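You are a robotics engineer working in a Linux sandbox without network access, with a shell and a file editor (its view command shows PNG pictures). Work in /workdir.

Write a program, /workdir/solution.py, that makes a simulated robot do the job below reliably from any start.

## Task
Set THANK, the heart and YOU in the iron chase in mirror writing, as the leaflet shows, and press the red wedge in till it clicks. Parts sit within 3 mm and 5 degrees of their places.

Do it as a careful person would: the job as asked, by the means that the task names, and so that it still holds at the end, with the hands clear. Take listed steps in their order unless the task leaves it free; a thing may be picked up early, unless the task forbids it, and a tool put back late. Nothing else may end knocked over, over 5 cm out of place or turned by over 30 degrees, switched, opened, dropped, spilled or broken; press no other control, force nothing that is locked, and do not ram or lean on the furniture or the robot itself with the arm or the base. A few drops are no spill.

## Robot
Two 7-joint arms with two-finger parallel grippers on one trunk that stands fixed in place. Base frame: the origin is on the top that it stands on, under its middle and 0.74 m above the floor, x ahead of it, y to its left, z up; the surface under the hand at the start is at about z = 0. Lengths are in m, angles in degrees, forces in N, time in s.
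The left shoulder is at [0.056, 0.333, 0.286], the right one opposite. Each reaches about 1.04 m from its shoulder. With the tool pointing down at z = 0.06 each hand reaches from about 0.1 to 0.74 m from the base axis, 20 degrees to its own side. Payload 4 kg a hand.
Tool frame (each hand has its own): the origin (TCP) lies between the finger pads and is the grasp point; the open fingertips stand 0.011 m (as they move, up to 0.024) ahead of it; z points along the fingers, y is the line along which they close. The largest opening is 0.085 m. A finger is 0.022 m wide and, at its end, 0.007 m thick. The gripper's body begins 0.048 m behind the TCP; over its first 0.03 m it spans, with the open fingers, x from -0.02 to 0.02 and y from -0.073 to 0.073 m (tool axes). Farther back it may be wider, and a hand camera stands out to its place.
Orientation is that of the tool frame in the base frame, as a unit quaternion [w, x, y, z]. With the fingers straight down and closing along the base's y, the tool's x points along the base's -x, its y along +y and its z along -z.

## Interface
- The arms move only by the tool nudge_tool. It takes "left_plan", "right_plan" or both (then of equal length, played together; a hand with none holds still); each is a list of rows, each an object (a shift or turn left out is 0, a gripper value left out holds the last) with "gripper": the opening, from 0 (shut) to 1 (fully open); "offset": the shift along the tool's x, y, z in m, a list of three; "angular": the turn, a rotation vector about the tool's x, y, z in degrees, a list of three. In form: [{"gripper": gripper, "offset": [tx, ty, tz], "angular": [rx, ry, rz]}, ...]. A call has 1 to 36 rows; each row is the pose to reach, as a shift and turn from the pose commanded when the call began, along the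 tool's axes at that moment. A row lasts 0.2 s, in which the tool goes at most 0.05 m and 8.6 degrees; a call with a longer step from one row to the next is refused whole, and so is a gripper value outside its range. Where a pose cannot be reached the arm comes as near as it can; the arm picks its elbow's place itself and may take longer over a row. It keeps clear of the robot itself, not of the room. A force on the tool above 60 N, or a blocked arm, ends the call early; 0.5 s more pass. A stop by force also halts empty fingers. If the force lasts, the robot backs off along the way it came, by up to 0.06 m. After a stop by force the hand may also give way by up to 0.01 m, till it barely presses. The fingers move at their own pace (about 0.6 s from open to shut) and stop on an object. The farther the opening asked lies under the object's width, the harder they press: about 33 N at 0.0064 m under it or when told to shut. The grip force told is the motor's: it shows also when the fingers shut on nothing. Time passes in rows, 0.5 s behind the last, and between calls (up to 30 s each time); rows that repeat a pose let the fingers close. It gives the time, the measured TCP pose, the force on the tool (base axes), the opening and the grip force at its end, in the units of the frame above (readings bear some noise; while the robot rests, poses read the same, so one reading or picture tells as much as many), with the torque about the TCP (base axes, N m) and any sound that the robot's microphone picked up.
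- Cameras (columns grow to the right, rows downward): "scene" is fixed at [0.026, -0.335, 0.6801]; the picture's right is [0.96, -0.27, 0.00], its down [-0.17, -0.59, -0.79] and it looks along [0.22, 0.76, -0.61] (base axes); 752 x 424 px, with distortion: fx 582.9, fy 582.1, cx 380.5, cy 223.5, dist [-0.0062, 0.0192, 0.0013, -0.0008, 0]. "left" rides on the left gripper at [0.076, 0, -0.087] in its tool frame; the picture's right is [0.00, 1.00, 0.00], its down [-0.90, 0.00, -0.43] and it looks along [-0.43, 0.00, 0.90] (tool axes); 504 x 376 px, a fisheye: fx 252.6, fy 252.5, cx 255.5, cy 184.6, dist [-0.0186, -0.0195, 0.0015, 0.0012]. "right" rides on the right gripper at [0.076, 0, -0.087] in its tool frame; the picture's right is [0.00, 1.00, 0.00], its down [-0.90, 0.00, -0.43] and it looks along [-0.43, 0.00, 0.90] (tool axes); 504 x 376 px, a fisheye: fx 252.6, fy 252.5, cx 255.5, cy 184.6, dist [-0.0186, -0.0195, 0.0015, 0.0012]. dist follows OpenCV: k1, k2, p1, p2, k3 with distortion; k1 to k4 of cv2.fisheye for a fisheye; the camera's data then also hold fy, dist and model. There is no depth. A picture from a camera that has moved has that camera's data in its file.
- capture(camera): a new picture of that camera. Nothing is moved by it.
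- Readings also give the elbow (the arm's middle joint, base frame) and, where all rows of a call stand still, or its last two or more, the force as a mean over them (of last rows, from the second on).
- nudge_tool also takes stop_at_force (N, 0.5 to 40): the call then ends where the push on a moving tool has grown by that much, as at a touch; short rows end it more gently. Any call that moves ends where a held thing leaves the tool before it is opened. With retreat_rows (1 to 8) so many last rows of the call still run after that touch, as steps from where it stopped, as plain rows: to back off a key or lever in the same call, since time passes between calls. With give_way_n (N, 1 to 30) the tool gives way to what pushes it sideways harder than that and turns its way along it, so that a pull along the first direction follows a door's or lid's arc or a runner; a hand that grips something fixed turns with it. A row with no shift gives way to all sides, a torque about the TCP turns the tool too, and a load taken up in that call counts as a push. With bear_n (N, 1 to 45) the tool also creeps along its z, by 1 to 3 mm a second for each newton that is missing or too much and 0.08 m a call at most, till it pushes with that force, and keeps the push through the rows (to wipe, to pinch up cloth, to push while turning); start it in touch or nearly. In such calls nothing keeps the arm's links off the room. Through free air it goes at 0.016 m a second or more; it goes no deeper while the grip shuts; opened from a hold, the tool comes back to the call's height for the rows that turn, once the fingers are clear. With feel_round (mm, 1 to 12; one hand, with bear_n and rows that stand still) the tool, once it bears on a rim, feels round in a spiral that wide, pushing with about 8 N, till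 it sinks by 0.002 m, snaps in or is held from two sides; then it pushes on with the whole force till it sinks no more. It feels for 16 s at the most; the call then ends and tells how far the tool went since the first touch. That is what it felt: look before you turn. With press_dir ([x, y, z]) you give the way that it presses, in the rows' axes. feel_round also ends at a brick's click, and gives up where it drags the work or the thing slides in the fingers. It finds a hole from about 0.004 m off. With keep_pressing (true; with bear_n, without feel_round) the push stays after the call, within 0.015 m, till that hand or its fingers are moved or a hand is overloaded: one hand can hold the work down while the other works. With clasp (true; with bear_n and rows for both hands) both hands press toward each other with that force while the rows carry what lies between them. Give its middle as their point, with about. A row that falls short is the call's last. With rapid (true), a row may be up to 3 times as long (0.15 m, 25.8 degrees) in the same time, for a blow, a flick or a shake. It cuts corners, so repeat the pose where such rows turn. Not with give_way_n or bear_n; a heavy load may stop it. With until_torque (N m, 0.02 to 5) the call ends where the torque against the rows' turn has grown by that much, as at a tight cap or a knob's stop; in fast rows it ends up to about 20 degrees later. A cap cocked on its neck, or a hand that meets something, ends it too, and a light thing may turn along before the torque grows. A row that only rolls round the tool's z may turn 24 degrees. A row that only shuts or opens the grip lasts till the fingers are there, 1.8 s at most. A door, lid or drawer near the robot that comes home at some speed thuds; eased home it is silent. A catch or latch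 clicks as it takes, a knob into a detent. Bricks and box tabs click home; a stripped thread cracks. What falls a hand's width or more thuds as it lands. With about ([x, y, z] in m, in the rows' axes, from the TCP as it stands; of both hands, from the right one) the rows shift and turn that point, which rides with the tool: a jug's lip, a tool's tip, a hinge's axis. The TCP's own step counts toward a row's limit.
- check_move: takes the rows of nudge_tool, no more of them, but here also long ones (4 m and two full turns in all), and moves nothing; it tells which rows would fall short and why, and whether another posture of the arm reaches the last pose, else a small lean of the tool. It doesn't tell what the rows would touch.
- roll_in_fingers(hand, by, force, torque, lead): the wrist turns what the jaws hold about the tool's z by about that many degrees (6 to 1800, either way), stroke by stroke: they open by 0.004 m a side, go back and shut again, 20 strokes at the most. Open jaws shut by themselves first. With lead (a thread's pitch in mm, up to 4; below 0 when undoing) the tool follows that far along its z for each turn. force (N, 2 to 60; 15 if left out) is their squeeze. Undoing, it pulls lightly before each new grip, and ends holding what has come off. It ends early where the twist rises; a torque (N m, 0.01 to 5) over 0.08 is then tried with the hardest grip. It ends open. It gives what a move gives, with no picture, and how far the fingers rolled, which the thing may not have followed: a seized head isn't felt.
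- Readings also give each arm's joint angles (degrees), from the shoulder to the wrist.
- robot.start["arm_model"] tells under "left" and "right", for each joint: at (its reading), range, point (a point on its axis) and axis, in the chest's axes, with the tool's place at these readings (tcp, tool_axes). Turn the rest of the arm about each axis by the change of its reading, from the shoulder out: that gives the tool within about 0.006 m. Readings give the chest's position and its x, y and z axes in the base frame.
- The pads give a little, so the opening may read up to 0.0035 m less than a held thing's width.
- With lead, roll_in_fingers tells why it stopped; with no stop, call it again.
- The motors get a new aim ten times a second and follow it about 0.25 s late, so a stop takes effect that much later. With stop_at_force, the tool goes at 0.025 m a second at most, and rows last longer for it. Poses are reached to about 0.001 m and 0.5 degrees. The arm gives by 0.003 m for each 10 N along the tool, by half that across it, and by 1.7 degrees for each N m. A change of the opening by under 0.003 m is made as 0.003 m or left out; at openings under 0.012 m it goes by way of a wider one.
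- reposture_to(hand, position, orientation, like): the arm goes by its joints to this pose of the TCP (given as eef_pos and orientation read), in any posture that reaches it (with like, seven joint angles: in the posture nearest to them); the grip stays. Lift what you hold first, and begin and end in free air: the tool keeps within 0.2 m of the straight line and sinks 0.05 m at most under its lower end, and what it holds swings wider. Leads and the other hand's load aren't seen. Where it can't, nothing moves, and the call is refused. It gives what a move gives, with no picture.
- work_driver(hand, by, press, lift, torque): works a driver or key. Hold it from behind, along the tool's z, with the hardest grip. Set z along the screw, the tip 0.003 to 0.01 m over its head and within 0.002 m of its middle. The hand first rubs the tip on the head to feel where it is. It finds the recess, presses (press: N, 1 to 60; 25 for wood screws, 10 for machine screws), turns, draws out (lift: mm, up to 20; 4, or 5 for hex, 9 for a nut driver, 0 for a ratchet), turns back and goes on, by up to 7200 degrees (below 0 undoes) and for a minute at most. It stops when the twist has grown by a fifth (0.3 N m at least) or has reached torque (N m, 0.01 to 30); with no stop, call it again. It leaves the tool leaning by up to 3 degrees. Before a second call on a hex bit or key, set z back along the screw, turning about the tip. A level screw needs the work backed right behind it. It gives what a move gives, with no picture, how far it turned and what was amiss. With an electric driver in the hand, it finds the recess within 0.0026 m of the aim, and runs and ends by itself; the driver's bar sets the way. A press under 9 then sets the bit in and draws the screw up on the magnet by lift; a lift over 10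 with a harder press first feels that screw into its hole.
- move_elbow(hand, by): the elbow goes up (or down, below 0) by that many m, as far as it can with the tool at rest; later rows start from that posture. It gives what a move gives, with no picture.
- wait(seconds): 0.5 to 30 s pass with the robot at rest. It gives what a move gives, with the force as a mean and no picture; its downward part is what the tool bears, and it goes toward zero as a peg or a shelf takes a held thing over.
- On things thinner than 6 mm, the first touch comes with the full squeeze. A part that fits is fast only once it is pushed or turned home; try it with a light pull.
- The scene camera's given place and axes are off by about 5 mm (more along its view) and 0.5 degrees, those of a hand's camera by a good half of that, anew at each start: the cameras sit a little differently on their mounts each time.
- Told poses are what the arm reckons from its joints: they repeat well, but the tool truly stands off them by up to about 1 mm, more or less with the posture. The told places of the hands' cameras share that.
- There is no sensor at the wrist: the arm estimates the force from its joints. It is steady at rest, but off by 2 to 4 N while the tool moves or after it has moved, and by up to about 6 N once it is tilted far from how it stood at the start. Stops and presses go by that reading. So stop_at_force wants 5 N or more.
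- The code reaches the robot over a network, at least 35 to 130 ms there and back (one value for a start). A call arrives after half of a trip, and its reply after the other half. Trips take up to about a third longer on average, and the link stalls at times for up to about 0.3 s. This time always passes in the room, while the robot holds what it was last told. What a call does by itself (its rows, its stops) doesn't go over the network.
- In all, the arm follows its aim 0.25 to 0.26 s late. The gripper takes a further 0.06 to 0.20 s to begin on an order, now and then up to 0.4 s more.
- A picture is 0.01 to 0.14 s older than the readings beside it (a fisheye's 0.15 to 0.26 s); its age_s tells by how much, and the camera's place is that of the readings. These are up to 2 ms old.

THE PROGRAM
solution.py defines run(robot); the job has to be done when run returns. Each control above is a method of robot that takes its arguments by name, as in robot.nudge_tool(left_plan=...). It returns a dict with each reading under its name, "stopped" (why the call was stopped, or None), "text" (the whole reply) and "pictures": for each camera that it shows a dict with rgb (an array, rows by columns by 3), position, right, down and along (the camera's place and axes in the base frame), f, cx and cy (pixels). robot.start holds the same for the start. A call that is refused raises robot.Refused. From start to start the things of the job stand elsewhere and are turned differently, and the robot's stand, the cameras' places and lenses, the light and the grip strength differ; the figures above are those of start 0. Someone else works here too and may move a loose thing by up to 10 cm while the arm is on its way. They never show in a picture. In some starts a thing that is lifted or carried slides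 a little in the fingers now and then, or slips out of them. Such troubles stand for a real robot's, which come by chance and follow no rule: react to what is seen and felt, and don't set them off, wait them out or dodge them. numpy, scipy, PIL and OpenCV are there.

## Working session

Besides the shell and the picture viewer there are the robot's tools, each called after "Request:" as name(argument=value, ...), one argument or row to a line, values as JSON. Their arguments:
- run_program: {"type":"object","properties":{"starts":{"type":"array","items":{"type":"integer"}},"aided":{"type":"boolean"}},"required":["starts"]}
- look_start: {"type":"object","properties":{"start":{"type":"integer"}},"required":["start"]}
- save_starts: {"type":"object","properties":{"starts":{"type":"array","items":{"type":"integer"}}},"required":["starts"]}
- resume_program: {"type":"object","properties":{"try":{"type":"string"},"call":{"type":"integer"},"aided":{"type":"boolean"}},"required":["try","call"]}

Start 0 reads:
clock: 0.0
left_eef_pos: [0.1696, 0.6626, 0.3538]
left_orientation: [0.0, 0.0, 1.0, 0.0]
left_ft_force: [0.0, 0.0, 0.0]
left_ft_torque: [0.0, 0.0, 0.0]
left_gripper_width: 0.0852
left_grasp_force: 0.0
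left_joint angles: [-52.6, 5.0, 21.6, 92.9, -1.8, 82.4, -105.7]
left_elbow: [0.0788, 0.364, 0.7049]
right_eef_pos: [0.3707, 0.0638, 0.2269]
right_orientation: [0.0, 0.0, 1.0, 0.0]
right_ft_force: [0.0, 0.0, 0.0]
right_ft_torque: [0.0, 0.0, 0.0]
right_gripper_width: 0.0852
right_grasp_force: 0.1
right_joint angles: [51.5, 29.8, -0.2, 81.6, 0.1, 68.6, 128.3]
right_elbow: [0.194, -0.1701, 0.651]
chest position: [0.0002, 0.0001, 0.2858]
chest axes: [[1.0, -0.0002, 0.0], [0.0002, 1.0, 0.0], [0.0, 0.0, 1.0]]
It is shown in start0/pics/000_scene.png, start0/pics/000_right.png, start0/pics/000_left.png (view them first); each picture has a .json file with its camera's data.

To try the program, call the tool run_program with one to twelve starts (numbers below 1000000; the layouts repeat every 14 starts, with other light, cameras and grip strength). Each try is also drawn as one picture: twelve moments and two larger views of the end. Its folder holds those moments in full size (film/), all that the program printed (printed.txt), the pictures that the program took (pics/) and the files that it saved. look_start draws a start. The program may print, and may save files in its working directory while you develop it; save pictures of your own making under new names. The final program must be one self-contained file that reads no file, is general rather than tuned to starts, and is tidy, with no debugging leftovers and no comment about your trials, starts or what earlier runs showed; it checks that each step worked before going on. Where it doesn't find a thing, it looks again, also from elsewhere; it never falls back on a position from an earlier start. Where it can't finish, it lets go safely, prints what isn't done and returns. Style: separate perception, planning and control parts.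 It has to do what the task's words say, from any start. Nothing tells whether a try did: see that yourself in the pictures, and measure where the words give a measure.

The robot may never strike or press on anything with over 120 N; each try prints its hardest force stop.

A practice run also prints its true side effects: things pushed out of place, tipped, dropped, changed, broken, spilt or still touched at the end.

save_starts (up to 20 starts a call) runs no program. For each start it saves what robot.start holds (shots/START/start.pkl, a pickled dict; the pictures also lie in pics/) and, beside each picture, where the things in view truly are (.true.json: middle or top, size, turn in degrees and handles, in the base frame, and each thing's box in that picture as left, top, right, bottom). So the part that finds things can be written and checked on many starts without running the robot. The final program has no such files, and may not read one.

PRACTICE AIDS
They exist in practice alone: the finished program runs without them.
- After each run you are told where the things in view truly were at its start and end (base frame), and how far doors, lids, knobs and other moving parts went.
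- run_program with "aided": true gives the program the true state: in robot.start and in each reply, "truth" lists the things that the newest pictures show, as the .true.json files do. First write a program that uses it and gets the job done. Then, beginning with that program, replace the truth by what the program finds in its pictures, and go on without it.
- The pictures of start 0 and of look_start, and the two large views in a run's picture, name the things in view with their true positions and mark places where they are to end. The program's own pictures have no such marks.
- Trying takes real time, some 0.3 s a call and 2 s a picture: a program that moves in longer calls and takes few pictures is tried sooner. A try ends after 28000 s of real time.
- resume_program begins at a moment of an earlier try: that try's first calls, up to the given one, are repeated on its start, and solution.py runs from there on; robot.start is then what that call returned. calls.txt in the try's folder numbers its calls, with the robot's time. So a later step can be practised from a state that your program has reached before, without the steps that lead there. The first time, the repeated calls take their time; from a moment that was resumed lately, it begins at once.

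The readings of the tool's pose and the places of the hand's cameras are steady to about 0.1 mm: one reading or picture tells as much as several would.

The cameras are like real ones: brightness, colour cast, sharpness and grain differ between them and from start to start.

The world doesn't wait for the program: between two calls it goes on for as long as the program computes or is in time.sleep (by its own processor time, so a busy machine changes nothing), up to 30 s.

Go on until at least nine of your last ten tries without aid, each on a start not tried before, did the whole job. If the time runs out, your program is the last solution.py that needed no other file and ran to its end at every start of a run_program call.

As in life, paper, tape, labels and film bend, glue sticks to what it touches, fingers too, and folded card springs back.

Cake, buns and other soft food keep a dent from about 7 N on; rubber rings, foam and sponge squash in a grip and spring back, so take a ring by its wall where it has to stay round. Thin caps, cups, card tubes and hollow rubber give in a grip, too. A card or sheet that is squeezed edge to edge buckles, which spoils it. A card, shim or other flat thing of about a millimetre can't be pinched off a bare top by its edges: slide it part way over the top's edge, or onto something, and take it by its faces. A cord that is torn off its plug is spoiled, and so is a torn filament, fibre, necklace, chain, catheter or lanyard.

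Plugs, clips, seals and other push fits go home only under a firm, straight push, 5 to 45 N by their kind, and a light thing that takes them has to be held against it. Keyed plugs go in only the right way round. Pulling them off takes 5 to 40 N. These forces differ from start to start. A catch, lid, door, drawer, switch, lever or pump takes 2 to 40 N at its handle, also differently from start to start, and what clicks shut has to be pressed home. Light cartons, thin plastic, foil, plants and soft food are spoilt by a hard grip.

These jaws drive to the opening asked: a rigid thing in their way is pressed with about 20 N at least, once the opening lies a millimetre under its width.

```bash
cd /workdir; ls -laR . | head -50; cat start0/pics/*.json; nproc; free -g; python3 -c "import cv2, numpy, scipy; print(cv2.__version__, numpy.__version__, scipy.__version__)"
```

```text
.:
total 16
drwxr-xr-x  4 agent agent 4096 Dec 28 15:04 .
drwxr-xr-x 22 root  root  4096 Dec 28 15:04 ..
drwxr-xr-x  2 agent agent 4096 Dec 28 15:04 pics
drwxr-xr-x  3 agent agent 4096 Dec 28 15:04 start0

./pics:
total 8
drwxr-xr-x 2 agent agent 4096 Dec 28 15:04 .
drwxr-xr-x 4 agent agent 4096 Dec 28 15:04 ..

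./start0:
total 12
drwxr-xr-x 3 agent agent 4096 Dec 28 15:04 .
drwxr-xr-x 4 agent agent 4096 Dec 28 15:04 ..
drwxr-xr-x 2 agent agent 4096 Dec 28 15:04 pics

./start0/pics:
total 1068
drwxr-xr-x 2 agent agent   4096 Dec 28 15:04 .
drwxr-xr-x 3 agent agent   4096 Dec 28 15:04 ..
-rw-r--r-- 1 agent agent    273 Jan  1  1970 000_left.json
-rw-r--r-- 1 agent agent 317929 Jan  1  1970 000_left.png
-rw-r--r-- 1 agent agent    272 Jan  1  1970 000_right.json
-rw-r--r-- 1 agent agent 262689 Jan  1  1970 000_right.png
-rw-r--r-- 1 agent agent    275 Jan  1  1970 000_scene.json
-rw-r--r-- 1 agent agent 483530 Jan  1  1970 000_scene.png
{"position": [0.093, 0.6629, 0.4398], "right": [-0.0008, 1.0, -0.0006], "down": [0.9023, 0.0009, 0.4311], "along": [0.4311, -0.0003, -0.9023], "f": 252.6, "cx": 255.5, "cy": 184.6, "fy": 252.5, "dist": [-0.0186, -0.0195, 0.0015, 0.0012], "model": "fisheye", "age_s": 0.246}{"position": [0.2949, 0.0643, 0.3134], "right": [-0.0003, 1.0, -0.0004], "down": [0.902, 0.0005, 0.4318], "along": [0.4318, -0.0002, -0.902], "f": 252.6, "cx": 255.5, "cy": 184.6, "fy": 252.5, "dist": [-0.0186, -0.0195, 0.0015, 0.0012], "model": "fisheye", "age_s": 0.223}{"position": [0.026, -0.335, 0.6801], "right": [0.9618, -0.2739, 0.0], "down": [-0.1678, -0.589, -0.7905], "along": [0.2165, 0.7603, -0.6124], "f": 582.9, "cx": 380.5, "cy": 223.5, "fy": 582.1, "dist": [-0.0062, 0.0192, 0.0013, -0.0008, 0], "model": "radial", "age_s": 0.117}2
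               total        used        free      shared  buff/cache   available
Mem:               3           0           3           0           0           3
Swap:              0           0           0
4.12.0 2.3.5 1.16.1
```

View /workdir/start0/pics/000_scene.png

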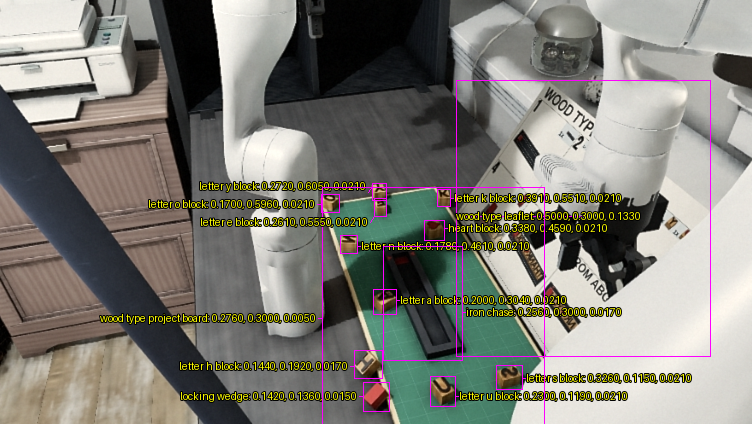

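View /workdir/start0/pics/000_right.png

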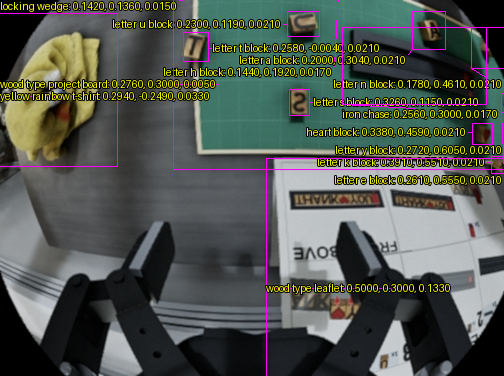

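View /workdir/start0/pics/000_left.png

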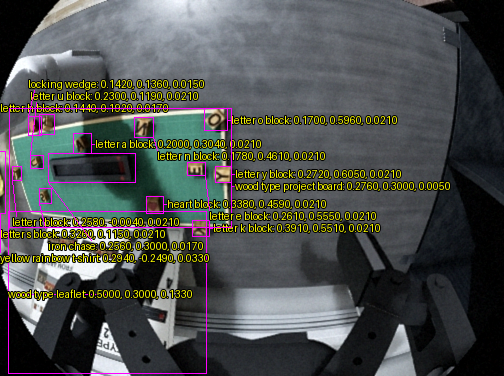

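Request:
save_starts(
  starts=[0,1,2,3,4,5,6,7,8,9,10,11,12,13],
)

```text
shots/0: start.pkl, pics/000_scene.true.json, pics/000_right.true.json, pics/000_left.true.json
shots/1: start.pkl, pics/000_scene.true.json, pics/000_right.true.json, pics/000_left.true.json
shots/2: start.pkl, pics/000_scene.true.json, pics/000_right.true.json, pics/000_left.true.json
shots/3: start.pkl, pics/000_scene.true.json, pics/000_right.true.json, pics/000_left.true.json
shots/4: start.pkl, pics/000_scene.true.json, pics/000_right.true.json, pics/000_left.true.json
shots/5: start.pkl, pics/000_scene.true.json, pics/000_right.true.json, pics/000_left.true.json
shots/6: start.pkl, pics/000_scene.true.json, pics/000_right.true.json, pics/000_left.true.json
shots/7: start.pkl, pics/000_scene.true.json, pics/000_right.true.json, pics/000_left.true.json
shots/8: start.pkl, pics/000_scene.true.json, pics/000_right.true.json, pics/000_left.true.json
shots/9: start.pkl, pics/000_scene.true.json, pics/000_right.true.json, pics/000_left.true.json
shots/10: start.pkl, pics/000_scene.true.json, pics/000_right.true.json, pics/000_left.true.json
shots/11: start.pkl, pics/000_scene.true.json, pics/000_right.true.json, pics/000_left.true.json
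shots/12: start.pkl, pics/000_scene.true.json, pics/000_right.true.json, pics/000_left.true.json
shots/13: start.pkl, pics/000_scene.true.json, pics/000_right.true.json, pics/000_left.true.json
```

```bash
cd /workdir; ls -R shots/0; cat shots/0/pics/000_scene.true.json; echo; python3 -c "
import pickle
d=pickle.load(open('shots/0/start.pkl','rb'))
for k,v in d.items():
    if k=='pictures':
        for c,p in v.items(): print(c,{a:(b if a!='rgb' else b.shape) for a,b in p.items()})
    else: print(k,':',v)
"
```

```text
shots/0:
pics
start.pkl

shots/0/pics:
000_left.json
000_left.png
000_left.true.json
000_right.json
000_right.png
000_right.true.json
000_scene.json
000_scene.png
000_scene.true.json
{"time_s": 0.0, "things": [{"name": "letter t block", "centre": [0.258, -0.004, 0.021], "size": [0.019, 0.028, 0.023], "yaw": 74.0, "tilt": 0, "foot_top_z": [0.009, 0.032]}, {"name": "letter h block", "centre": [0.144, 0.192, 0.017], "size": [0.022, 0.028, 0.023], "yaw": 111.0, "tilt": 31, "foot_top_z": [0.0, 0.034], "box": [354, 350, 382, 378]}, {"name": "letter a block", "centre": [0.2, 0.304, 0.021], "size": [0.023, 0.028, 0.023], "yaw": 112.0, "tilt": 0, "foot_top_z": [0.009, 0.032], "box": [373, 289, 396, 314]}, {"name": "letter n block", "centre": [0.178, 0.461, 0.021], "size": [0.022, 0.028, 0.023], "yaw": -108.0, "tilt": 0, "foot_top_z": [0.009, 0.032], "box": [340, 235, 357, 253]}, {"name": "letter k block", "centre": [0.391, 0.551, 0.021], "size": [0.021, 0.028, 0.023], "yaw": 169.0, "tilt": 0, "foot_top_z": [0.009, 0.032], "box": [437, 189, 450, 206]}, {"name": "heart block", "centre": [0.338, 0.459, 0.021], "size": [0.026, 0.028, 0.023], "yaw": 90.0, "tilt": 0, "foot_top_z": [0.009, 0.032], "box": [424, 220, 444, 240]}, {"name": "letter y block", "centre": [0.272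, 0.605, 0.021], "size": [0.022, 0.028, 0.023], "yaw": 177.0, "tilt": 0, "foot_top_z": [0.009, 0.032], "box": [372, 183, 386, 200]}, {"name": "letter o block", "centre": [0.17, 0.596, 0.021], "size": [0.02, 0.028, 0.023], "yaw": -140.0, "tilt": 0, "foot_top_z": [0.009, 0.032], "box": [321, 194, 339, 212]}, {"name": "letter u block", "centre": [0.23, 0.119, 0.021], "size": [0.02, 0.028, 0.023], "yaw": 14.0, "tilt": 0, "foot_top_z": [0.009, 0.032], "box": [430, 376, 455, 406]}, {"name": "locking wedge", "centre": [0.142, 0.136, 0.015], "size": [0.018, 0.028, 0.02], "yaw": 114.0, "tilt": 21, "foot_top_z": [-0.001, 0.03], "box": [363, 382, 389, 411]}, {"name": "letter s block", "centre": [0.326, 0.115, 0.021], "size": [0.018, 0.028, 0.023], "yaw": -87.0, "tilt": 0, "foot_top_z": [0.009, 0.032], "box": [496, 365, 522, 389]}, {"name": "wood type leaflet", "centre": [0.5, 0.3, 0.133], "size": [0.42, 0.193, 0.265], "yaw": -90.0, "tilt": 0, "foot_top_z": [0.0, 0.265], "box": [456, 80, 710, 356]}, {"name": "iron chase", "centre": [0.256, 0.3, 0.017], "size": [0.239, 0.053, 0.016], "yaw": -90.0, "tilt": 0, "foot_top_z": [0.009, 0.025], "box": [383, 246, 462, 360]}, {"name": "wood type project board", "centre": [0.276, 0.3, 0.005], "size": [0.62, 0.24, 0.009], "yaw": -90.0, "tilt": 0, "foot_top_z": [0.0, 0.009], "box": [322, 187, 544, 449]}, {"name": "letter e block", "centre": [0.261, 0.555, 0.021], "size": [0.017, 0.028, 0.023], "yaw": -2.0, "tilt": 0, "foot_top_z": [0.009, 0.032], "box": [374, 198, 386, 216]}, {"name": "yellow rainbow t-shirt", "centre": [0.294, -0.249, 0.033], "corners": [[0.389, -0.268, 0.018], [0.22, -0.15, 0.006], [0.194, -0.2, 0.001], [0.322, -0.361, 0.006]], "top_z": 0.115, "own_corners": [[0.228, -0.252, 0.002], [0.284, -0.254, 0.001], [0.322, -0.347, 0.001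], [0.236, -0.171, 0.006]], "lies_open": 0.2, "neck": [0.377, -0.255, 0.002]}]}
stopped : None
text : clock: 0.0
left_eef_pos: [0.1696, 0.6626, 0.3538]
left_orientation: [0.0, 0.0, 1.0, 0.0]
left_ft_force: [0.0, 0.0, 0.0]
left_ft_torque: [0.0, 0.0, 0.0]
left_gripper_width: 0.0852
left_grasp_force: 0.0
left_joint angles: [-52.6, 5.0, 21.6, 92.9, -1.8, 82.4, -105.7]
left_elbow: [0.0788, 0.364, 0.7049]
right_eef_pos: [0.3707, 0.0638, 0.2269]
right_orientation: [0.0, 0.0, 1.0, 0.0]
right_ft_force: [0.0, 0.0, 0.0]
right_ft_torque: [0.0, 0.0, 0.0]
right_gripper_width: 0.0852
right_grasp_force: 0.1
right_joint angles: [51.5, 29.8, -0.2, 81.6, 0.1, 68.6, 128.3]
right_elbow: [0.194, -0.1701, 0.651]
chest position: [0.0002, 0.0001, 0.2858]
chest axes: [[1.0, -0.0002, 0.0], [0.0002, 1.0, 0.0], [0.0, 0.0, 1.0]]
clock : 0.0
left_eef_pos : [0.1696, 0.6626, 0.3538]
left_orientation : [0.0, 0.0, 1.0, 0.0]
left_ft_force : [0.0, 0.0, 0.0]
left_ft_torque : [0.0, 0.0, 0.0]
left_gripper_width : 0.0852
left_grasp_force : 0.0
left_joint angles : [-52.6, 5.0, 21.6, 92.9, -1.8, 82.4, -105.7]
left_elbow : [0.0788, 0.364, 0.7049]
right_eef_pos : [0.3707, 0.0638, 0.2269]
right_orientation : [0.0, 0.0, 1.0, 0.0]
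right_ft_force : [0.0, 0.0, 0.0]
right_ft_torque : [0.0, 0.0, 0.0]
right_gripper_width : 0.0852
right_grasp_force : 0.1
right_joint angles : [51.5, 29.8, -0.2, 81.6, 0.1, 68.6, 128.3]
right_elbow : [0.194, -0.1701, 0.651]
chest position : [0.0002, 0.0001, 0.2858]
chest axes : [[1.0, -0.0002, 0.0], [0.0002, 1.0, 0.0], [0.0, 0.0, 1.0]]
scene {'position': array([ 0.026 , -0.335 ,  0.6801]), 'right': array([ 0.9618, -0.2739,  0.    ]), 'down': array([-0.1678, -0.589 , -0.7905]), 'along': array([ 0.2165,  0.7603, -0.6124]), 'f': 582.9, 'cx': 380.5, 'cy': 223.5, 'fy': 582.1, 'dist': array([-0.0062,  0.0192,  0.0013, -0.0008,  0.    ]), 'model': 'radial', 'age_s': 0.117, 'rgb': (424, 752, 3)}
right {'position': array([0.2949, 0.0643, 0.3134]), 'right': array([-3.e-04,  1.e+00, -4.e-04]), 'down': array([9.020e-01, 5.000e-04, 4.318e-01]), 'along': array([ 4.318e-01, -2.000e-04, -9.020e-01]), 'f': 252.6, 'cx': 255.5, 'cy': 184.6, 'fy': 252.5, 'dist': array([-0.0186, -0.0195,  0.0015,  0.0012]), 'model': 'fisheye', 'age_s': 0.223, 'rgb': (376, 504, 3)}
left {'position': array([0.093 , 0.6629, 0.4398]), 'right': array([-8.e-04,  1.e+00, -6.e-04]), 'down': array([9.023e-01, 9.000e-04, 4.311e-01]), 'along': array([ 4.311e-01, -3.000e-04, -9.023e-01]), 'f': 252.6, 'cx': 255.5, 'cy': 184.6, 'fy': 252.5, 'dist': array([-0.0186, -0.0195,  0.0015,  0.0012]), 'model': 'fisheye', 'age_s': 0.246, 'rgb': (376, 504, 3)}
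arm_model : {'left': {'at': [-52.59, 4.98, 21.58, 92.94, -1.84, 82.44, -105.68], 'range': [[-175.0, 175.0], [-126.0, 126.0], [-175.0, 175.0], [2.0, 145.0], [-175.0, 175.0], [-117.0, 117.0], [-175.0, 175.0]], 'point': [[0.06, 0.33, -0.1283], [0.0557, 0.3333, 0.0], [0.0618, 0.3516, 0.2096], [0.079, 0.3644, 0.419], [0.1409, 0.5616, 0.3913], [0.1694, 0.6627, 0.3774], [0.1695, 0.6626, 0.2099]], 'axis': [[0.0, 0.0, -1.0], [-0.7943, 0.6075, 0.0], [0.0527, 0.0689, 0.9962], [-0.9612, 0.2738, 0.0319], [0.2675, 0.9545, -0.1317], [-0.9629, 0.2699, 0.0], [-0.0001, -0.0001, -1.0]], 'slides': [False, False, False, False, False, False, False], 'tcp': [0.1695, 0.6626, 0.0679], 'tool_axes': [[-1.0, -0.0004, 0.0001], [-0.0004, 1.0, -0.0001], [-0.0001, -0.0001, -1.0]]}, 'right': {'at': [51.46, 29.78, -0.21, 81.64, 0.14, 68.56, 128.31], 'range': [[-175.0, 175.0], [-126.0, 126.0], [-175.0, 175.0], [2.0, 145.0], [-175.0, 175.0], [-117.0, 117.0], [-175.0, 175.0]], 'point': [[0.06, -0.33, -0.1283], [0.0642, -0.3333, 0.0], [0.1343, -0.2556, 0.1826], [0.1944, -0.1699, 0.3653], [0.3097, -0.0137, 0.2892], [0.3707, 0.0638, 0.2505], [0.3707, 0.0639, 0.083]], 'axis': [[0.0, 0.0, 1.0], [-0.7822, 0.623, 0.0], [-0.3094, -0.3885, -0.868], [-0.7842, 0.6206, 0.0018], [-0.5772, -0.7304, 0.3651], [-0.7847, 0.6198, -0.0006], [-0.0007, 0.0, 1.0]], 'slides': [False, False, False, False, False, False, False], 'tcp': [0.3708, 0.0639, -0.059], 'tool_axes': [[-1.0, -0.0001, -0.0007], [-0.0001, 1.0, 0.0], [0.0007, 0.0, -1.0]]}}
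```

```bash
cd /workdir; mkdir -p v; python3 -c "
import pickle, cv2, numpy as np
for s in range(14):
    d=pickle.load(open(f'shots/{s}/start.pkl','rb'))
    a=cv2.resize(d['scene']['rgb'],None,fx=2,fy=2,interpolation=cv2.INTER_CUBIC)
    b=np.hstack([cv2.resize(d[k]['rgb'],(752,561),interpolation=cv2.INTER_CUBIC) for k in ('left','right')])
    cv2.imwrite(f'v/s{s}.png',np.vstack([a,b])[...,::-1])
"
python3 - <<'E'
import json,glob,pickle
for s in range(14):
    T={}
    for c in ('scene','left','right'):
        try:
            for t in json.load(open(f'/workdir/shots/{s}/pics/000_{c}.true.json'))['things']: T[t['name']]=t
        except Exception as e: print(e)
    d=pickle.load(open(f'/workdir/shots/{s}/start.pkl','rb'))
    print('---',s,d['left_eef_pos'],d['right_eef_pos'],d['scene']['position'],d['scene']['along'])
    for n,t in sorted(T.items()):
        print('  ',n,t.get('centre'),t.get('size'),t.get('yaw'),t.get('tilt'),{k:v for k,v in t.items() if k not in('name','centre','size','yaw','tilt','box','foot_top_z','corners','own_corners')} or '')
E
```

```text
Traceback (most recent call last):
  File "<string>", line 5, in <module>
    a=cv2.resize(d['scene']['rgb'],None,fx=2,fy=2,interpolation=cv2.INTER_CUBIC)
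                 ~^^^^^^^^^
KeyError: 'scene'
Traceback (most recent call last):
  File "<stdin>", line 9, in <module>
KeyError: 'scene'
```

View /workdir/v/s0.png

```text
The path /workdir/v/s0.png does not exist. Please provide a valid path.
```

```bash
cd /workdir; mkdir -p v; python3 -c "
import pickle, cv2, numpy as np
for s in range(14):
    d=pickle.load(open(f'shots/{s}/start.pkl','rb'))['pictures']
    a=cv2.resize(d['scene']['rgb'],None,fx=2,fy=2,interpolation=cv2.INTER_CUBIC)
    b=np.hstack([cv2.resize(d[k]['rgb'],(752,561),interpolation=cv2.INTER_CUBIC) for k in ('left','right')])
    cv2.imwrite(f'v/s{s}.png',np.vstack([a,b])[...,::-1])
"
python3 - <<'E'
import json,glob,pickle
for s in range(14):
    T={}
    for c in ('scene','left','right'):
        try:
            for t in json.load(open(f'/workdir/shots/{s}/pics/000_{c}.true.json'))['things']: T[t['name']]=t
        except Exception as e: print(e)
    d=pickle.load(open(f'/workdir/shots/{s}/start.pkl','rb'))
    print('---',s,d['left_eef_pos'],d['right_eef_pos'],d['pictures']['scene']['position'],d['pictures']['scene']['along'])
    for n,t in sorted(T.items()):
        print('  ',n,t.get('centre'),t.get('size'),t.get('yaw'),t.get('tilt'),{k:v for k,v in t.items() if k not in('name','centre','size','yaw','tilt','box','foot_top_z','corners','own_corners')} or '')
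E
```

```text
--- 0 [0.1696, 0.6626, 0.3538] [0.3707, 0.0638, 0.2269] [ 0.026  -0.335   0.6801] [ 0.2165  0.7603 -0.6124]
   heart block [0.338, 0.459, 0.021] [0.026, 0.028, 0.023] 90.0 0 
   iron chase [0.256, 0.3, 0.017] [0.239, 0.053, 0.016] -90.0 0 
   letter a block [0.2, 0.304, 0.021] [0.023, 0.028, 0.023] 112.0 0 
   letter e block [0.261, 0.555, 0.021] [0.017, 0.028, 0.023] -2.0 0 
   letter h block [0.144, 0.192, 0.017] [0.022, 0.028, 0.023] 111.0 31 
   letter k block [0.391, 0.551, 0.021] [0.021, 0.028, 0.023] 169.0 0 
   letter n block [0.178, 0.461, 0.021] [0.022, 0.028, 0.023] -108.0 0 
   letter o block [0.17, 0.596, 0.021] [0.02, 0.028, 0.023] -140.0 0 
   letter s block [0.326, 0.115, 0.021] [0.018, 0.028, 0.023] -87.0 0 
   letter t block [0.258, -0.004, 0.021] [0.019, 0.028, 0.023] 74.0 0 
   letter u block [0.23, 0.119, 0.021] [0.02, 0.028, 0.023] 14.0 0 
   letter y block [0.272, 0.605, 0.021] [0.022, 0.028, 0.023] 177.0 0 
   locking wedge [0.142, 0.136, 0.015] [0.018, 0.028, 0.02] 114.0 21 
   wood type leaflet [0.5, 0.3, 0.133] [0.42, 0.193, 0.265] -90.0 0 
   wood type project board [0.276, 0.3, 0.005] [0.62, 0.24, 0.009] -90.0 0 
   yellow rainbow t-shirt [0.294, -0.249, 0.033] None None None {'top_z': 0.115, 'lies_open': 0.2, 'neck': [0.377, -0.255, 0.002]}
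--- 1 [0.3577, 0.5317, 0.3335] [0.3748, 0.0231, 0.2774] [ 8.000e-04 -2.457e-01  8.605e-01] [ 0.21    0.5665 -0.7968]
   heart block [0.333, 0.284, 0.021] [0.026, 0.028, 0.023] 132.0 0 
   iron chase [0.256, 0.2, 0.017] [0.239, 0.053, 0.016] -90.0 0 
   letter a block [0.136, -0.009, 0.012] [0.023, 0.028, 0.023] 122.0 90 
   letter e block [0.261, 0.455, 0.021] [0.017, 0.028, 0.023] -2.0 0 
   letter h block [0.216, 0.032, 0.021] [0.022, 0.028, 0.023] -9.0 0 
   letter k block [0.254, 0.346, 0.021] [0.021, 0.028, 0.023] -91.0 0 
   letter n block [0.129, 0.335, 0.011] [0.022, 0.028, 0.023] -51.0 90 
   letter o block [0.137, 0.178, 0.012] [0.02, 0.028, 0.023] -4.0 0 
   letter s block [0.326, 0.015, 0.021] [0.018, 0.028, 0.023] -87.0 0 
   letter t block [0.233, -0.053, 0.021] [0.019, 0.028, 0.023] -177.0 0 
   letter u block [0.201, 0.15, 0.021] [0.02, 0.028, 0.023] 71.0 0 
   letter y block [0.133, 0.281, 0.014] [0.022, 0.028, 0.023] -100.0 90 
   locking wedge [0.162, 0.042, 0.019] [0.018, 0.028, 0.02] -9.0 0 
   pebble [0.722, 0.681, 0.199] [0.029, 0.029, 0.016] -150.0 0 
   wood type leaflet [0.5, 0.2, 0.133] [0.42, 0.193, 0.265] -90.0 0 
   wood type project board [0.276, 0.2, 0.005] [0.62, 0.24, 0.009] -90.0 0 
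--- 2 [0.3983, 0.5909, 0.3023] [0.3731, 0.0478, 0.339] [-0.1236  0.8819  0.7271] [ 0.413  -0.6324 -0.6554]
   crystal [0.756, 0.556, 0.17] [0.054, 0.042, 0.031] -65.0 0 
   heart block [0.329, 0.372, 0.021] [0.026, 0.028, 0.023] -153.0 0 
   letter a block [0.314, 0.3, 0.021] [0.023, 0.028, 0.023] -137.0 0 
   letter e block [0.261, 0.555, 0.021] [0.017, 0.028, 0.023] -2.0 0 
   letter h block [0.273, 0.08, 0.021] [0.022, 0.028, 0.023] 77.0 0 
   letter k block [0.166, 0.571, 0.021] [0.021, 0.028, 0.023] -96.0 0 
   letter n block [0.209, 0.539, 0.021] [0.022, 0.028, 0.023] 10.0 0 
   letter o block [0.135, 0.474, 0.01] [0.02, 0.028, 0.023] -158.0 90 
   letter s block [0.326, 0.115, 0.021] [0.018, 0.028, 0.023] -87.0 0 
   letter t block [0.245, 0.01, 0.021] [0.019, 0.028, 0.023] 158.0 0 
   letter u block [0.31, 0.002, 0.021] [0.02, 0.028, 0.023] 135.0 0 
   letter y block [0.199, 0.255, 0.021] [0.022, 0.028, 0.023] 81.0 0 
   locking wedge [0.196, 0.193, 0.019] [0.018, 0.028, 0.02] -143.0 0 
   pebble [0.722, 0.781, 0.199] [0.029, 0.029, 0.016] -150.0 0 
   wood type leaflet [0.5, 0.3, 0.133] [0.42, 0.193, 0.265] -90.0 0 
--- 3 [0.4138, 0.4905, 0.2821] [0.375, 0.028, 0.3048] [-0.1786 -0.1506  0.808 ] [ 0.5047  0.483  -0.7156]
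   crystal [0.757, 0.441, 0.167] [0.061, 0.047, 0.031] -157.0 31 
   heart block [0.342, 0.388, 0.021] [0.026, 0.028, 0.023] 89.0 0 
   iron chase [0.256, 0.3, 0.017] [0.239, 0.053, 0.016] -90.0 0 
   letter a block [0.264, 0.089, 0.021] [0.023, 0.028, 0.023] -134.0 0 
   letter e block [0.261, 0.555, 0.021] [0.017, 0.028, 0.023] -2.0 0 
   letter h block [0.127, 0.147, 0.014] [0.022, 0.028, 0.023] -106.0 90 
   letter k block [0.382, 0.59, 0.021] [0.021, 0.028, 0.023] 65.0 0 
   letter n block [0.284, 0.483, 0.021] [0.022, 0.028, 0.023] -132.0 0 
   letter o block [0.222, 0.585, 0.021] [0.02, 0.028, 0.023] 3.0 0 
   letter s block [0.326, 0.115, 0.021] [0.018, 0.028, 0.023] -87.0 0 
   letter t block [0.217, 0.077, 0.021] [0.019, 0.028, 0.023] -33.0 0 
   letter u block [0.391, 0.018, 0.021] [0.02, 0.028, 0.023] 142.0 0 
   letter y block [0.309, 0.339, 0.021] [0.022, 0.028, 0.023] -2.0 0 
   locking wedge [0.19, 0.256, 0.019] [0.018, 0.028, 0.02] 22.0 0 
   wood type leaflet [0.504, 0.294, 0.133] [0.42, 0.193, 0.265] -90.0 0 
   wood type project board [0.276, 0.3, 0.005] [0.62, 0.24, 0.009] -90.0 0 
--- 4 [0.3645, 0.5104, 0.3514] [0.3755, 0.0266, 0.339] [-0.023  -0.3067  0.7644] [ 0.274   0.6523 -0.7067]
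   heart block [0.324, 0.421, 0.021] [0.026, 0.028, 0.023] 174.0 0 
   iron chase [0.256, 0.3, 0.017] [0.239, 0.053, 0.016] -90.0 0 
   letter a block [0.313, 0.19, 0.021] [0.023, 0.028, 0.023] -61.0 0 
   letter e block [0.261, 0.555, 0.021] [0.017, 0.028, 0.023] -2.0 0 
   letter h block [0.262, -0.042, 0.011] [0.022, 0.028, 0.023] 90.0 90 
   letter k block [0.299, 0.597, 0.021] [0.021, 0.028, 0.023] -1.0 0 
   letter n block [0.145, 0.571, 0.017] [0.022, 0.028, 0.023] -131.0 22 
   letter o block [0.179, 0.521, 0.021] [0.02, 0.028, 0.023] 101.0 0 
   letter s block [0.326, 0.115, 0.021] [0.018, 0.028, 0.023] -87.0 0 
   letter t block [0.219, 0.056, 0.021] [0.019, 0.028, 0.023] -63.0 0 
   letter u block [0.348, -0.005, 0.021] [0.02, 0.028, 0.023] 149.0 0 
   letter y block [0.173, 0.282, 0.021] [0.022, 0.028, 0.023] -63.0 0 
   locking wedge [0.261, 0.14, 0.019] [0.018, 0.028, 0.02] -83.0 0 
   wood type leaflet [0.5, 0.3, 0.133] [0.42, 0.193, 0.265] -90.0 0 
   wood type project board [0.276, 0.3, 0.005] [0.62, 0.24, 0.009] -90.0 0 
   yellow rainbow t-shirt [0.294, -0.249, 0.033] None None None {'top_z': 0.115, 'lies_open': 0.2, 'neck': [0.377, -0.255, 0.002]}
--- 5 [0.3863, 0.5613, 0.3428] [0.3707, 0.0618, 0.3017] [-0.0183 -0.2899  0.8055] [ 0.2472  0.651  -0.7177]
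   crystal [0.756, 0.556, 0.17] [0.054, 0.042, 0.031] -65.0 0 
   heart block [0.326, 0.485, 0.021] [0.026, 0.028, 0.023] -87.0 0 
   iron chase [0.256, 0.3, 0.017] [0.239, 0.053, 0.016] -90.0 0 
   letter a block [0.368, 0.016, 0.021] [0.023, 0.028, 0.023] 15.0 0 
   letter e block [0.261, 0.555, 0.021] [0.017, 0.028, 0.023] -2.0 0 
   letter h block [0.278, 0.071, 0.021] [0.022, 0.028, 0.023] 47.0 0 
   letter k block [0.198, 0.595, 0.021] [0.021, 0.028, 0.023] 149.0 0 
   letter n block [0.273, 0.46, 0.021] [0.022, 0.028, 0.023] 34.0 0 
   letter o block [0.171, 0.478, 0.021] [0.02, 0.028, 0.023] 24.0 0 
   letter s block [0.326, 0.115, 0.021] [0.018, 0.028, 0.023] -87.0 0 
   letter t block [0.117, 0.052, 0.012] [0.019, 0.028, 0.023] -13.0 0 
   letter u block [0.13, 0.197, 0.01] [0.02, 0.028, 0.023] 102.0 90 
   letter y block [0.163, 0.323, 0.021] [0.022, 0.028, 0.023] 164.0 0 
   locking wedge [0.171, 0.239, 0.019] [0.018, 0.028, 0.02] -109.0 0 
   wood type leaflet [0.5, 0.3, 0.133] [0.42, 0.193, 0.265] -90.0 0 
   wood type project board [0.276, 0.3, 0.005] [0.62, 0.24, 0.009] -90.0 0 
--- 6 [0.362, 0.4686, 0.3453] [0.3722, 0.0541, 0.2994] [-0.0872 -0.1609  0.8928] [ 0.2827  0.4515 -0.8463]
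   heart block [0.349, 0.416, 0.021] [0.026, 0.028, 0.023] -65.0 0 
   iron chase [0.256, 0.3, 0.017] [0.239, 0.053, 0.016] -90.0 0 
   letter a block [0.2, 0.249, 0.021] [0.023, 0.028, 0.023] -159.0 0 
   letter e block [0.261, 0.555, 0.021] [0.017, 0.028, 0.023] -2.0 0 
   letter h block [0.21, 0.142, 0.021] [0.022, 0.028, 0.023] -98.0 0 
   letter k block [0.135, 0.382, 0.011] [0.021, 0.028, 0.023] 38.0 90 
   letter n block [0.163, 0.448, 0.021] [0.022, 0.028, 0.023] 167.0 0 
   letter o block [0.328, 0.6, 0.021] [0.02, 0.028, 0.023] -102.0 0 
   letter s block [0.326, 0.115, 0.021] [0.018, 0.028, 0.023] -87.0 0 
   letter t block [0.18, -0.043, 0.012] [0.019, 0.028, 0.023] 58.0 0 
   letter u block [0.163, 0.156, 0.021] [0.02, 0.028, 0.023] 138.0 0 
   letter y block [0.242, 0.458, 0.021] [0.022, 0.028, 0.023] 41.0 0 
   locking wedge [0.388, 0.0, 0.019] [0.018, 0.028, 0.02] -139.0 0 
   wood type leaflet [0.5, 0.3, 0.133] [0.42, 0.193, 0.265] -90.0 0 
   wood type project board [0.276, 0.3, 0.005] [0.62, 0.24, 0.009] -90.0 0 
   yellow rainbow t-shirt [0.294, -0.249, 0.033] None None None {'top_z': 0.115, 'lies_open': 0.2, 'neck': [0.377, -0.255, 0.002]}
--- 7 [0.4074, 0.6321, 0.2731] [0.3754, 0.0245, 0.3466] [-0.0401 -0.2522  0.877 ] [ 0.2664  0.5529 -0.7895]
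   heart block [0.334, 0.248, 0.021] [0.026, 0.028, 0.023] -132.0 0 
   letter a block [0.129, 0.058, 0.014] [0.023, 0.028, 0.023] -81.0 90 
   letter e block [0.261, 0.455, 0.021] [0.017, 0.028, 0.023] -2.0 0 
   letter h block [0.141, 0.173, 0.016] [0.022, 0.028, 0.023] 105.0 25 
   letter k block [0.143, 0.232, 0.012] [0.021, 0.028, 0.023] -11.0 0 
   letter n block [0.211, 0.535, 0.011] [0.022, 0.028, 0.023] 120.0 90 
   letter o block [0.201, 0.389, 0.021] [0.02, 0.028, 0.023] 136.0 0 
   letter s block [0.326, 0.015, 0.021] [0.018, 0.028, 0.023] -87.0 0 
   letter t block [0.242, -0.056, 0.021] [0.019, 0.028, 0.023] 24.0 0 
   letter u block [0.241, 0.022, 0.021] [0.02, 0.028, 0.023] -71.0 0 
   letter y block [0.134, 0.298, 0.011] [0.022, 0.028, 0.023] -118.0 90 
   locking wedge [0.131, 0.097, 0.009] [0.018, 0.028, 0.02] 11.0 90 
   pebble [0.722, 0.68, 0.166] [0.029, 0.029, 0.015] 70.0 0 
   wood type leaflet [0.5, 0.2, 0.133] [0.42, 0.193, 0.265] -90.0 0 
--- 8 [0.4235, 0.506, 0.3451] [0.3695, 0.0708, 0.357] [-0.4019 -0.4001  1.1124] [ 0.4787  0.498  -0.7231]
   crystal [0.756, 0.456, 0.17] [0.054, 0.042, 0.031] -65.0 0 
   heart block [0.33, 0.299, 0.021] [0.026, 0.028, 0.023] -50.0 0 
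   letter a block [0.14, 0.008, 0.016] [0.023, 0.028, 0.023] 43.0 18 
   letter e block [0.261, 0.455, 0.021] [0.017, 0.028, 0.023] -2.0 0 
   letter h block [0.13, 0.123, 0.011] [0.022, 0.028, 0.023] 176.0 90 
   letter k block [0.183, 0.361, 0.021] [0.021, 0.028, 0.023] 5.0 0 
   letter n block [0.374, 0.467, 0.021] [0.022, 0.028, 0.023] -57.0 0 
   letter o block [0.245, 0.398, 0.021] [0.02, 0.028, 0.023] -75.0 0 
   letter s block [0.326, 0.015, 0.021] [0.018, 0.028, 0.023] -87.0 0 
   letter t block [0.239, -0.103, 0.021] [0.019, 0.028, 0.023] -97.0 0 
   letter u block [0.289, -0.03, 0.021] [0.02, 0.028, 0.023] -119.0 0 
   letter y block [0.324, 0.425, 0.021] [0.022, 0.028, 0.023] 33.0 0 
   locking wedge [0.173, 0.295, 0.019] [0.018, 0.028, 0.02] 128.0 0 
   pebble [0.722, 0.681, 0.199] [0.029, 0.029, 0.016] -150.0 0 
   wood type leaflet [0.5, 0.2, 0.133] [0.42, 0.193, 0.265] -90.0 0 
--- 9 [0.4101, 0.595, 0.3503] [0.3722, 0.0541, 0.3271] [-0.1497 -0.1971  0.8577] [ 0.4059  0.4869 -0.7734]
   crystal [0.756, 0.556, 0.17] [0.054, 0.042, 0.031] -65.0 0 
   heart block [0.351, 0.167, 0.021] [0.026, 0.028, 0.023] -71.0 0 
   letter a block [0.324, 0.074, 0.021] [0.023, 0.028, 0.023] -103.0 0 
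   letter e block [0.261, 0.555, 0.021] [0.017, 0.028, 0.023] -2.0 0 
   letter h block [0.13, 0.348, 0.011] [0.022, 0.028, 0.023] -11.0 90 
   letter k block [0.2, 0.148, 0.021] [0.021, 0.028, 0.023] -12.0 0 
   letter n block [0.2, 0.337, 0.021] [0.022, 0.028, 0.023] -177.0 0 
   letter o block [0.185, 0.428, 0.021] [0.02, 0.028, 0.023] 99.0 0 
   letter s block [0.326, 0.115, 0.021] [0.018, 0.028, 0.023] -87.0 0 
   letter t block [0.127, 0.008, 0.012] [0.019, 0.028, 0.023] 170.0 0 
   letter u block [0.296, 0.016, 0.021] [0.02, 0.028, 0.023] -72.0 0 
   letter y block [0.28, 0.454, 0.021] [0.022, 0.028, 0.023] -144.0 0 
   locking wedge [0.392, 0.012, 0.019] [0.018, 0.028, 0.02] -128.0 0 
   pebble [0.722, 0.781, 0.199] [0.029, 0.029, 0.016] -150.0 0 
   wood type leaflet [0.5, 0.3, 0.133] [0.42, 0.193, 0.265] -90.0 0 
--- 10 [0.3837, 0.5166, 0.3238] [0.3715, 0.056, 0.2687] [-0.0633 -0.3202  0.7798] [ 0.2834  0.6629 -0.693 ]
   heart block [0.355, 0.475, 0.021] [0.026, 0.028, 0.023] 142.0 0 
   iron chase [0.256, 0.3, 0.017] [0.239, 0.053, 0.016] -90.0 0 
   letter a block [0.201, 0.146, 0.021] [0.023, 0.028, 0.023] -155.0 0 
   letter e block [0.261, 0.555, 0.021] [0.017, 0.028, 0.023] -2.0 0 
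   letter h block [0.302, 0.071, 0.021] [0.022, 0.028, 0.023] -5.0 0 
   letter k block [0.161, 0.294, 0.021] [0.021, 0.028, 0.023] -99.0 0 
   letter n block [0.169, 0.35, 0.021] [0.022, 0.028, 0.023] 18.0 0 
   letter o block [0.236, 0.483, 0.021] [0.02, 0.028, 0.023] -161.0 0 
   letter s block [0.326, 0.115, 0.021] [0.018, 0.028, 0.023] -87.0 0 
   letter t block [0.202, 0.071, 0.021] [0.019, 0.028, 0.023] 148.0 0 
   letter u block [0.295, -0.035, 0.01] [0.02, 0.028, 0.023] -56.0 90 
   letter y block [0.39, 0.619, 0.018] [0.022, 0.028, 0.023] -150.0 24 
   locking wedge [0.332, 0.004, 0.019] [0.018, 0.028, 0.02] 164.0 0 
   wood type leaflet [0.5, 0.3, 0.133] [0.42, 0.193, 0.265] -90.0 0 
   wood type project board [0.276, 0.3, 0.005] [0.62, 0.24, 0.009] -90.0 0 
   yellow rainbow t-shirt [0.294, -0.249, 0.033] None None None {'top_z': 0.115, 'lies_open': 0.2, 'neck': [0.377, -0.255, 0.002]}
--- 11 [0.3391, 0.5274, 0.3565] [0.3716, 0.059, 0.2479] [-0.0377 -0.2903  0.813 ] [ 0.2819  0.6398 -0.715 ]
   heart block [0.326, 0.485, 0.021] [0.026, 0.028, 0.023] -87.0 0 
   iron chase [0.256, 0.3, 0.017] [0.239, 0.053, 0.016] -90.0 0 
   letter a block [0.144, 0.184, 0.016] [0.023, 0.028, 0.023] -92.0 25 
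   letter e block [0.261, 0.555, 0.021] [0.017, 0.028, 0.023] -2.0 0 
   letter h block [0.395, 0.009, 0.021] [0.022, 0.028, 0.023] 137.0 0 
   letter k block [0.294, 0.604, 0.021] [0.021, 0.028, 0.023] 108.0 0 
   letter n block [0.348, 0.623, 0.016] [0.022, 0.028, 0.023] -177.0 25 
   letter o block [0.183, 0.608, 0.021] [0.02, 0.028, 0.023] -113.0 0 
   letter s block [0.326, 0.115, 0.021] [0.018, 0.028, 0.023] -87.0 0 
   letter t block [0.255, 0.005, 0.021] [0.019, 0.028, 0.023] -36.0 0 
   letter u block [0.35, -0.006, 0.021] [0.02, 0.028, 0.023] -85.0 0 
   letter y block [0.181, 0.295, 0.021] [0.022, 0.028, 0.023] 145.0 0 
   locking wedge [0.246, 0.116, 0.019] [0.018, 0.028, 0.02] -160.0 0 
   wood type leaflet [0.5, 0.3, 0.133] [0.42, 0.193, 0.265] -90.0 0 
   wood type project board [0.276, 0.3, 0.005] [0.62, 0.24, 0.009] -90.0 0 
   yellow rainbow t-shirt [0.294, -0.249, 0.033] None None None {'top_z': 0.115, 'lies_open': 0.2, 'neck': [0.377, -0.255, 0.002]}
--- 12 [0.4092, 0.6316, 0.2968] [0.4526, 0.082, 0.2974] [-0.0473 -0.2304  0.8123] [ 0.3545  0.5755 -0.7369]
   crystal [0.754, 0.631, 0.18] [0.089, 0.067, 0.05] -126.0 0 
   heart block [0.37, 0.52, 0.021] [0.026, 0.028, 0.023] 30.0 0 
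   letter a block [0.127, 0.083, 0.012] [0.023, 0.028, 0.023] -146.0 90 
   letter e block [0.261, 0.555, 0.021] [0.017, 0.028, 0.023] -2.0 0 
   letter h block [0.177, 0.275, 0.021] [0.022, 0.028, 0.023] 25.0 0 
   letter k block [0.199, 0.217, 0.021] [0.021, 0.028, 0.023] 152.0 0 
   letter n block [0.196, 0.399, 0.021] [0.022, 0.028, 0.023] -134.0 0 
   letter o block [0.175, 0.344, 0.021] [0.02, 0.028, 0.023] 42.0 0 
   letter s block [0.326, 0.115, 0.021] [0.018, 0.028, 0.023] -87.0 0 
   letter t block [0.218, 0.012, 0.021] [0.019, 0.028, 0.023] -25.0 0 
   letter u block [0.214, 0.092, 0.021] [0.02, 0.028, 0.023] -71.0 0 
   letter y block [0.312, 0.593, 0.021] [0.022, 0.028, 0.023] 134.0 0 
   locking wedge [0.224, 0.154, 0.019] [0.018, 0.028, 0.02] -114.0 0 
   pebble [0.722, 0.78, 0.182] [0.028, 0.028, 0.017] 140.0 0 
   wood type leaflet [0.5, 0.3, 0.133] [0.42, 0.193, 0.265] -90.0 0 
--- 13 [0.4064, 0.4773, 0.3014] [0.3691, 0.0737, 0.3398] [-0.02   -0.3034  0.7603] [ 0.2502  0.6699 -0.699 ]
   crystal [0.754, 0.631, 0.18] [0.089, 0.067, 0.05] -126.0 0 
   heart block [0.329, 0.436, 0.021] [0.026, 0.028, 0.023] 150.0 0 
   iron chase [0.256, 0.3, 0.017] [0.239, 0.053, 0.016] -90.0 0 
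   letter a block [0.319, -0.007, 0.021] [0.023, 0.028, 0.023] -105.0 0 
   letter e block [0.261, 0.555, 0.021] [0.017, 0.028, 0.023] -2.0 0 
   letter h block [0.228, 0.087, 0.021] [0.022, 0.028, 0.023] 27.0 0 
   letter k block [0.174, 0.355, 0.021] [0.021, 0.028, 0.023] -33.0 0 
   letter n block [0.18, 0.623, 0.017] [0.022, 0.028, 0.023] -135.0 20 
   letter o block [0.165, 0.411, 0.021] [0.02, 0.028, 0.023] 71.0 0 
   letter s block [0.326, 0.115, 0.021] [0.018, 0.028, 0.023] -87.0 0 
   letter t block [0.16, 0.035, 0.021] [0.019, 0.028, 0.023] 139.0 0 
   letter u block [0.194, 0.266, 0.021] [0.02, 0.028, 0.023] -106.0 0 
   letter y block [0.323, 0.598, 0.021] [0.022, 0.028, 0.023] 159.0 0 
   locking wedge [0.189, 0.172, 0.019] [0.018, 0.028, 0.02] 132.0 0 
   wood type leaflet [0.5, 0.3, 0.133] [0.42, 0.193, 0.265] -90.0 0 
   wood type project board [0.276, 0.3, 0.005] [0.62, 0.24, 0.009] -90.0 0 
```

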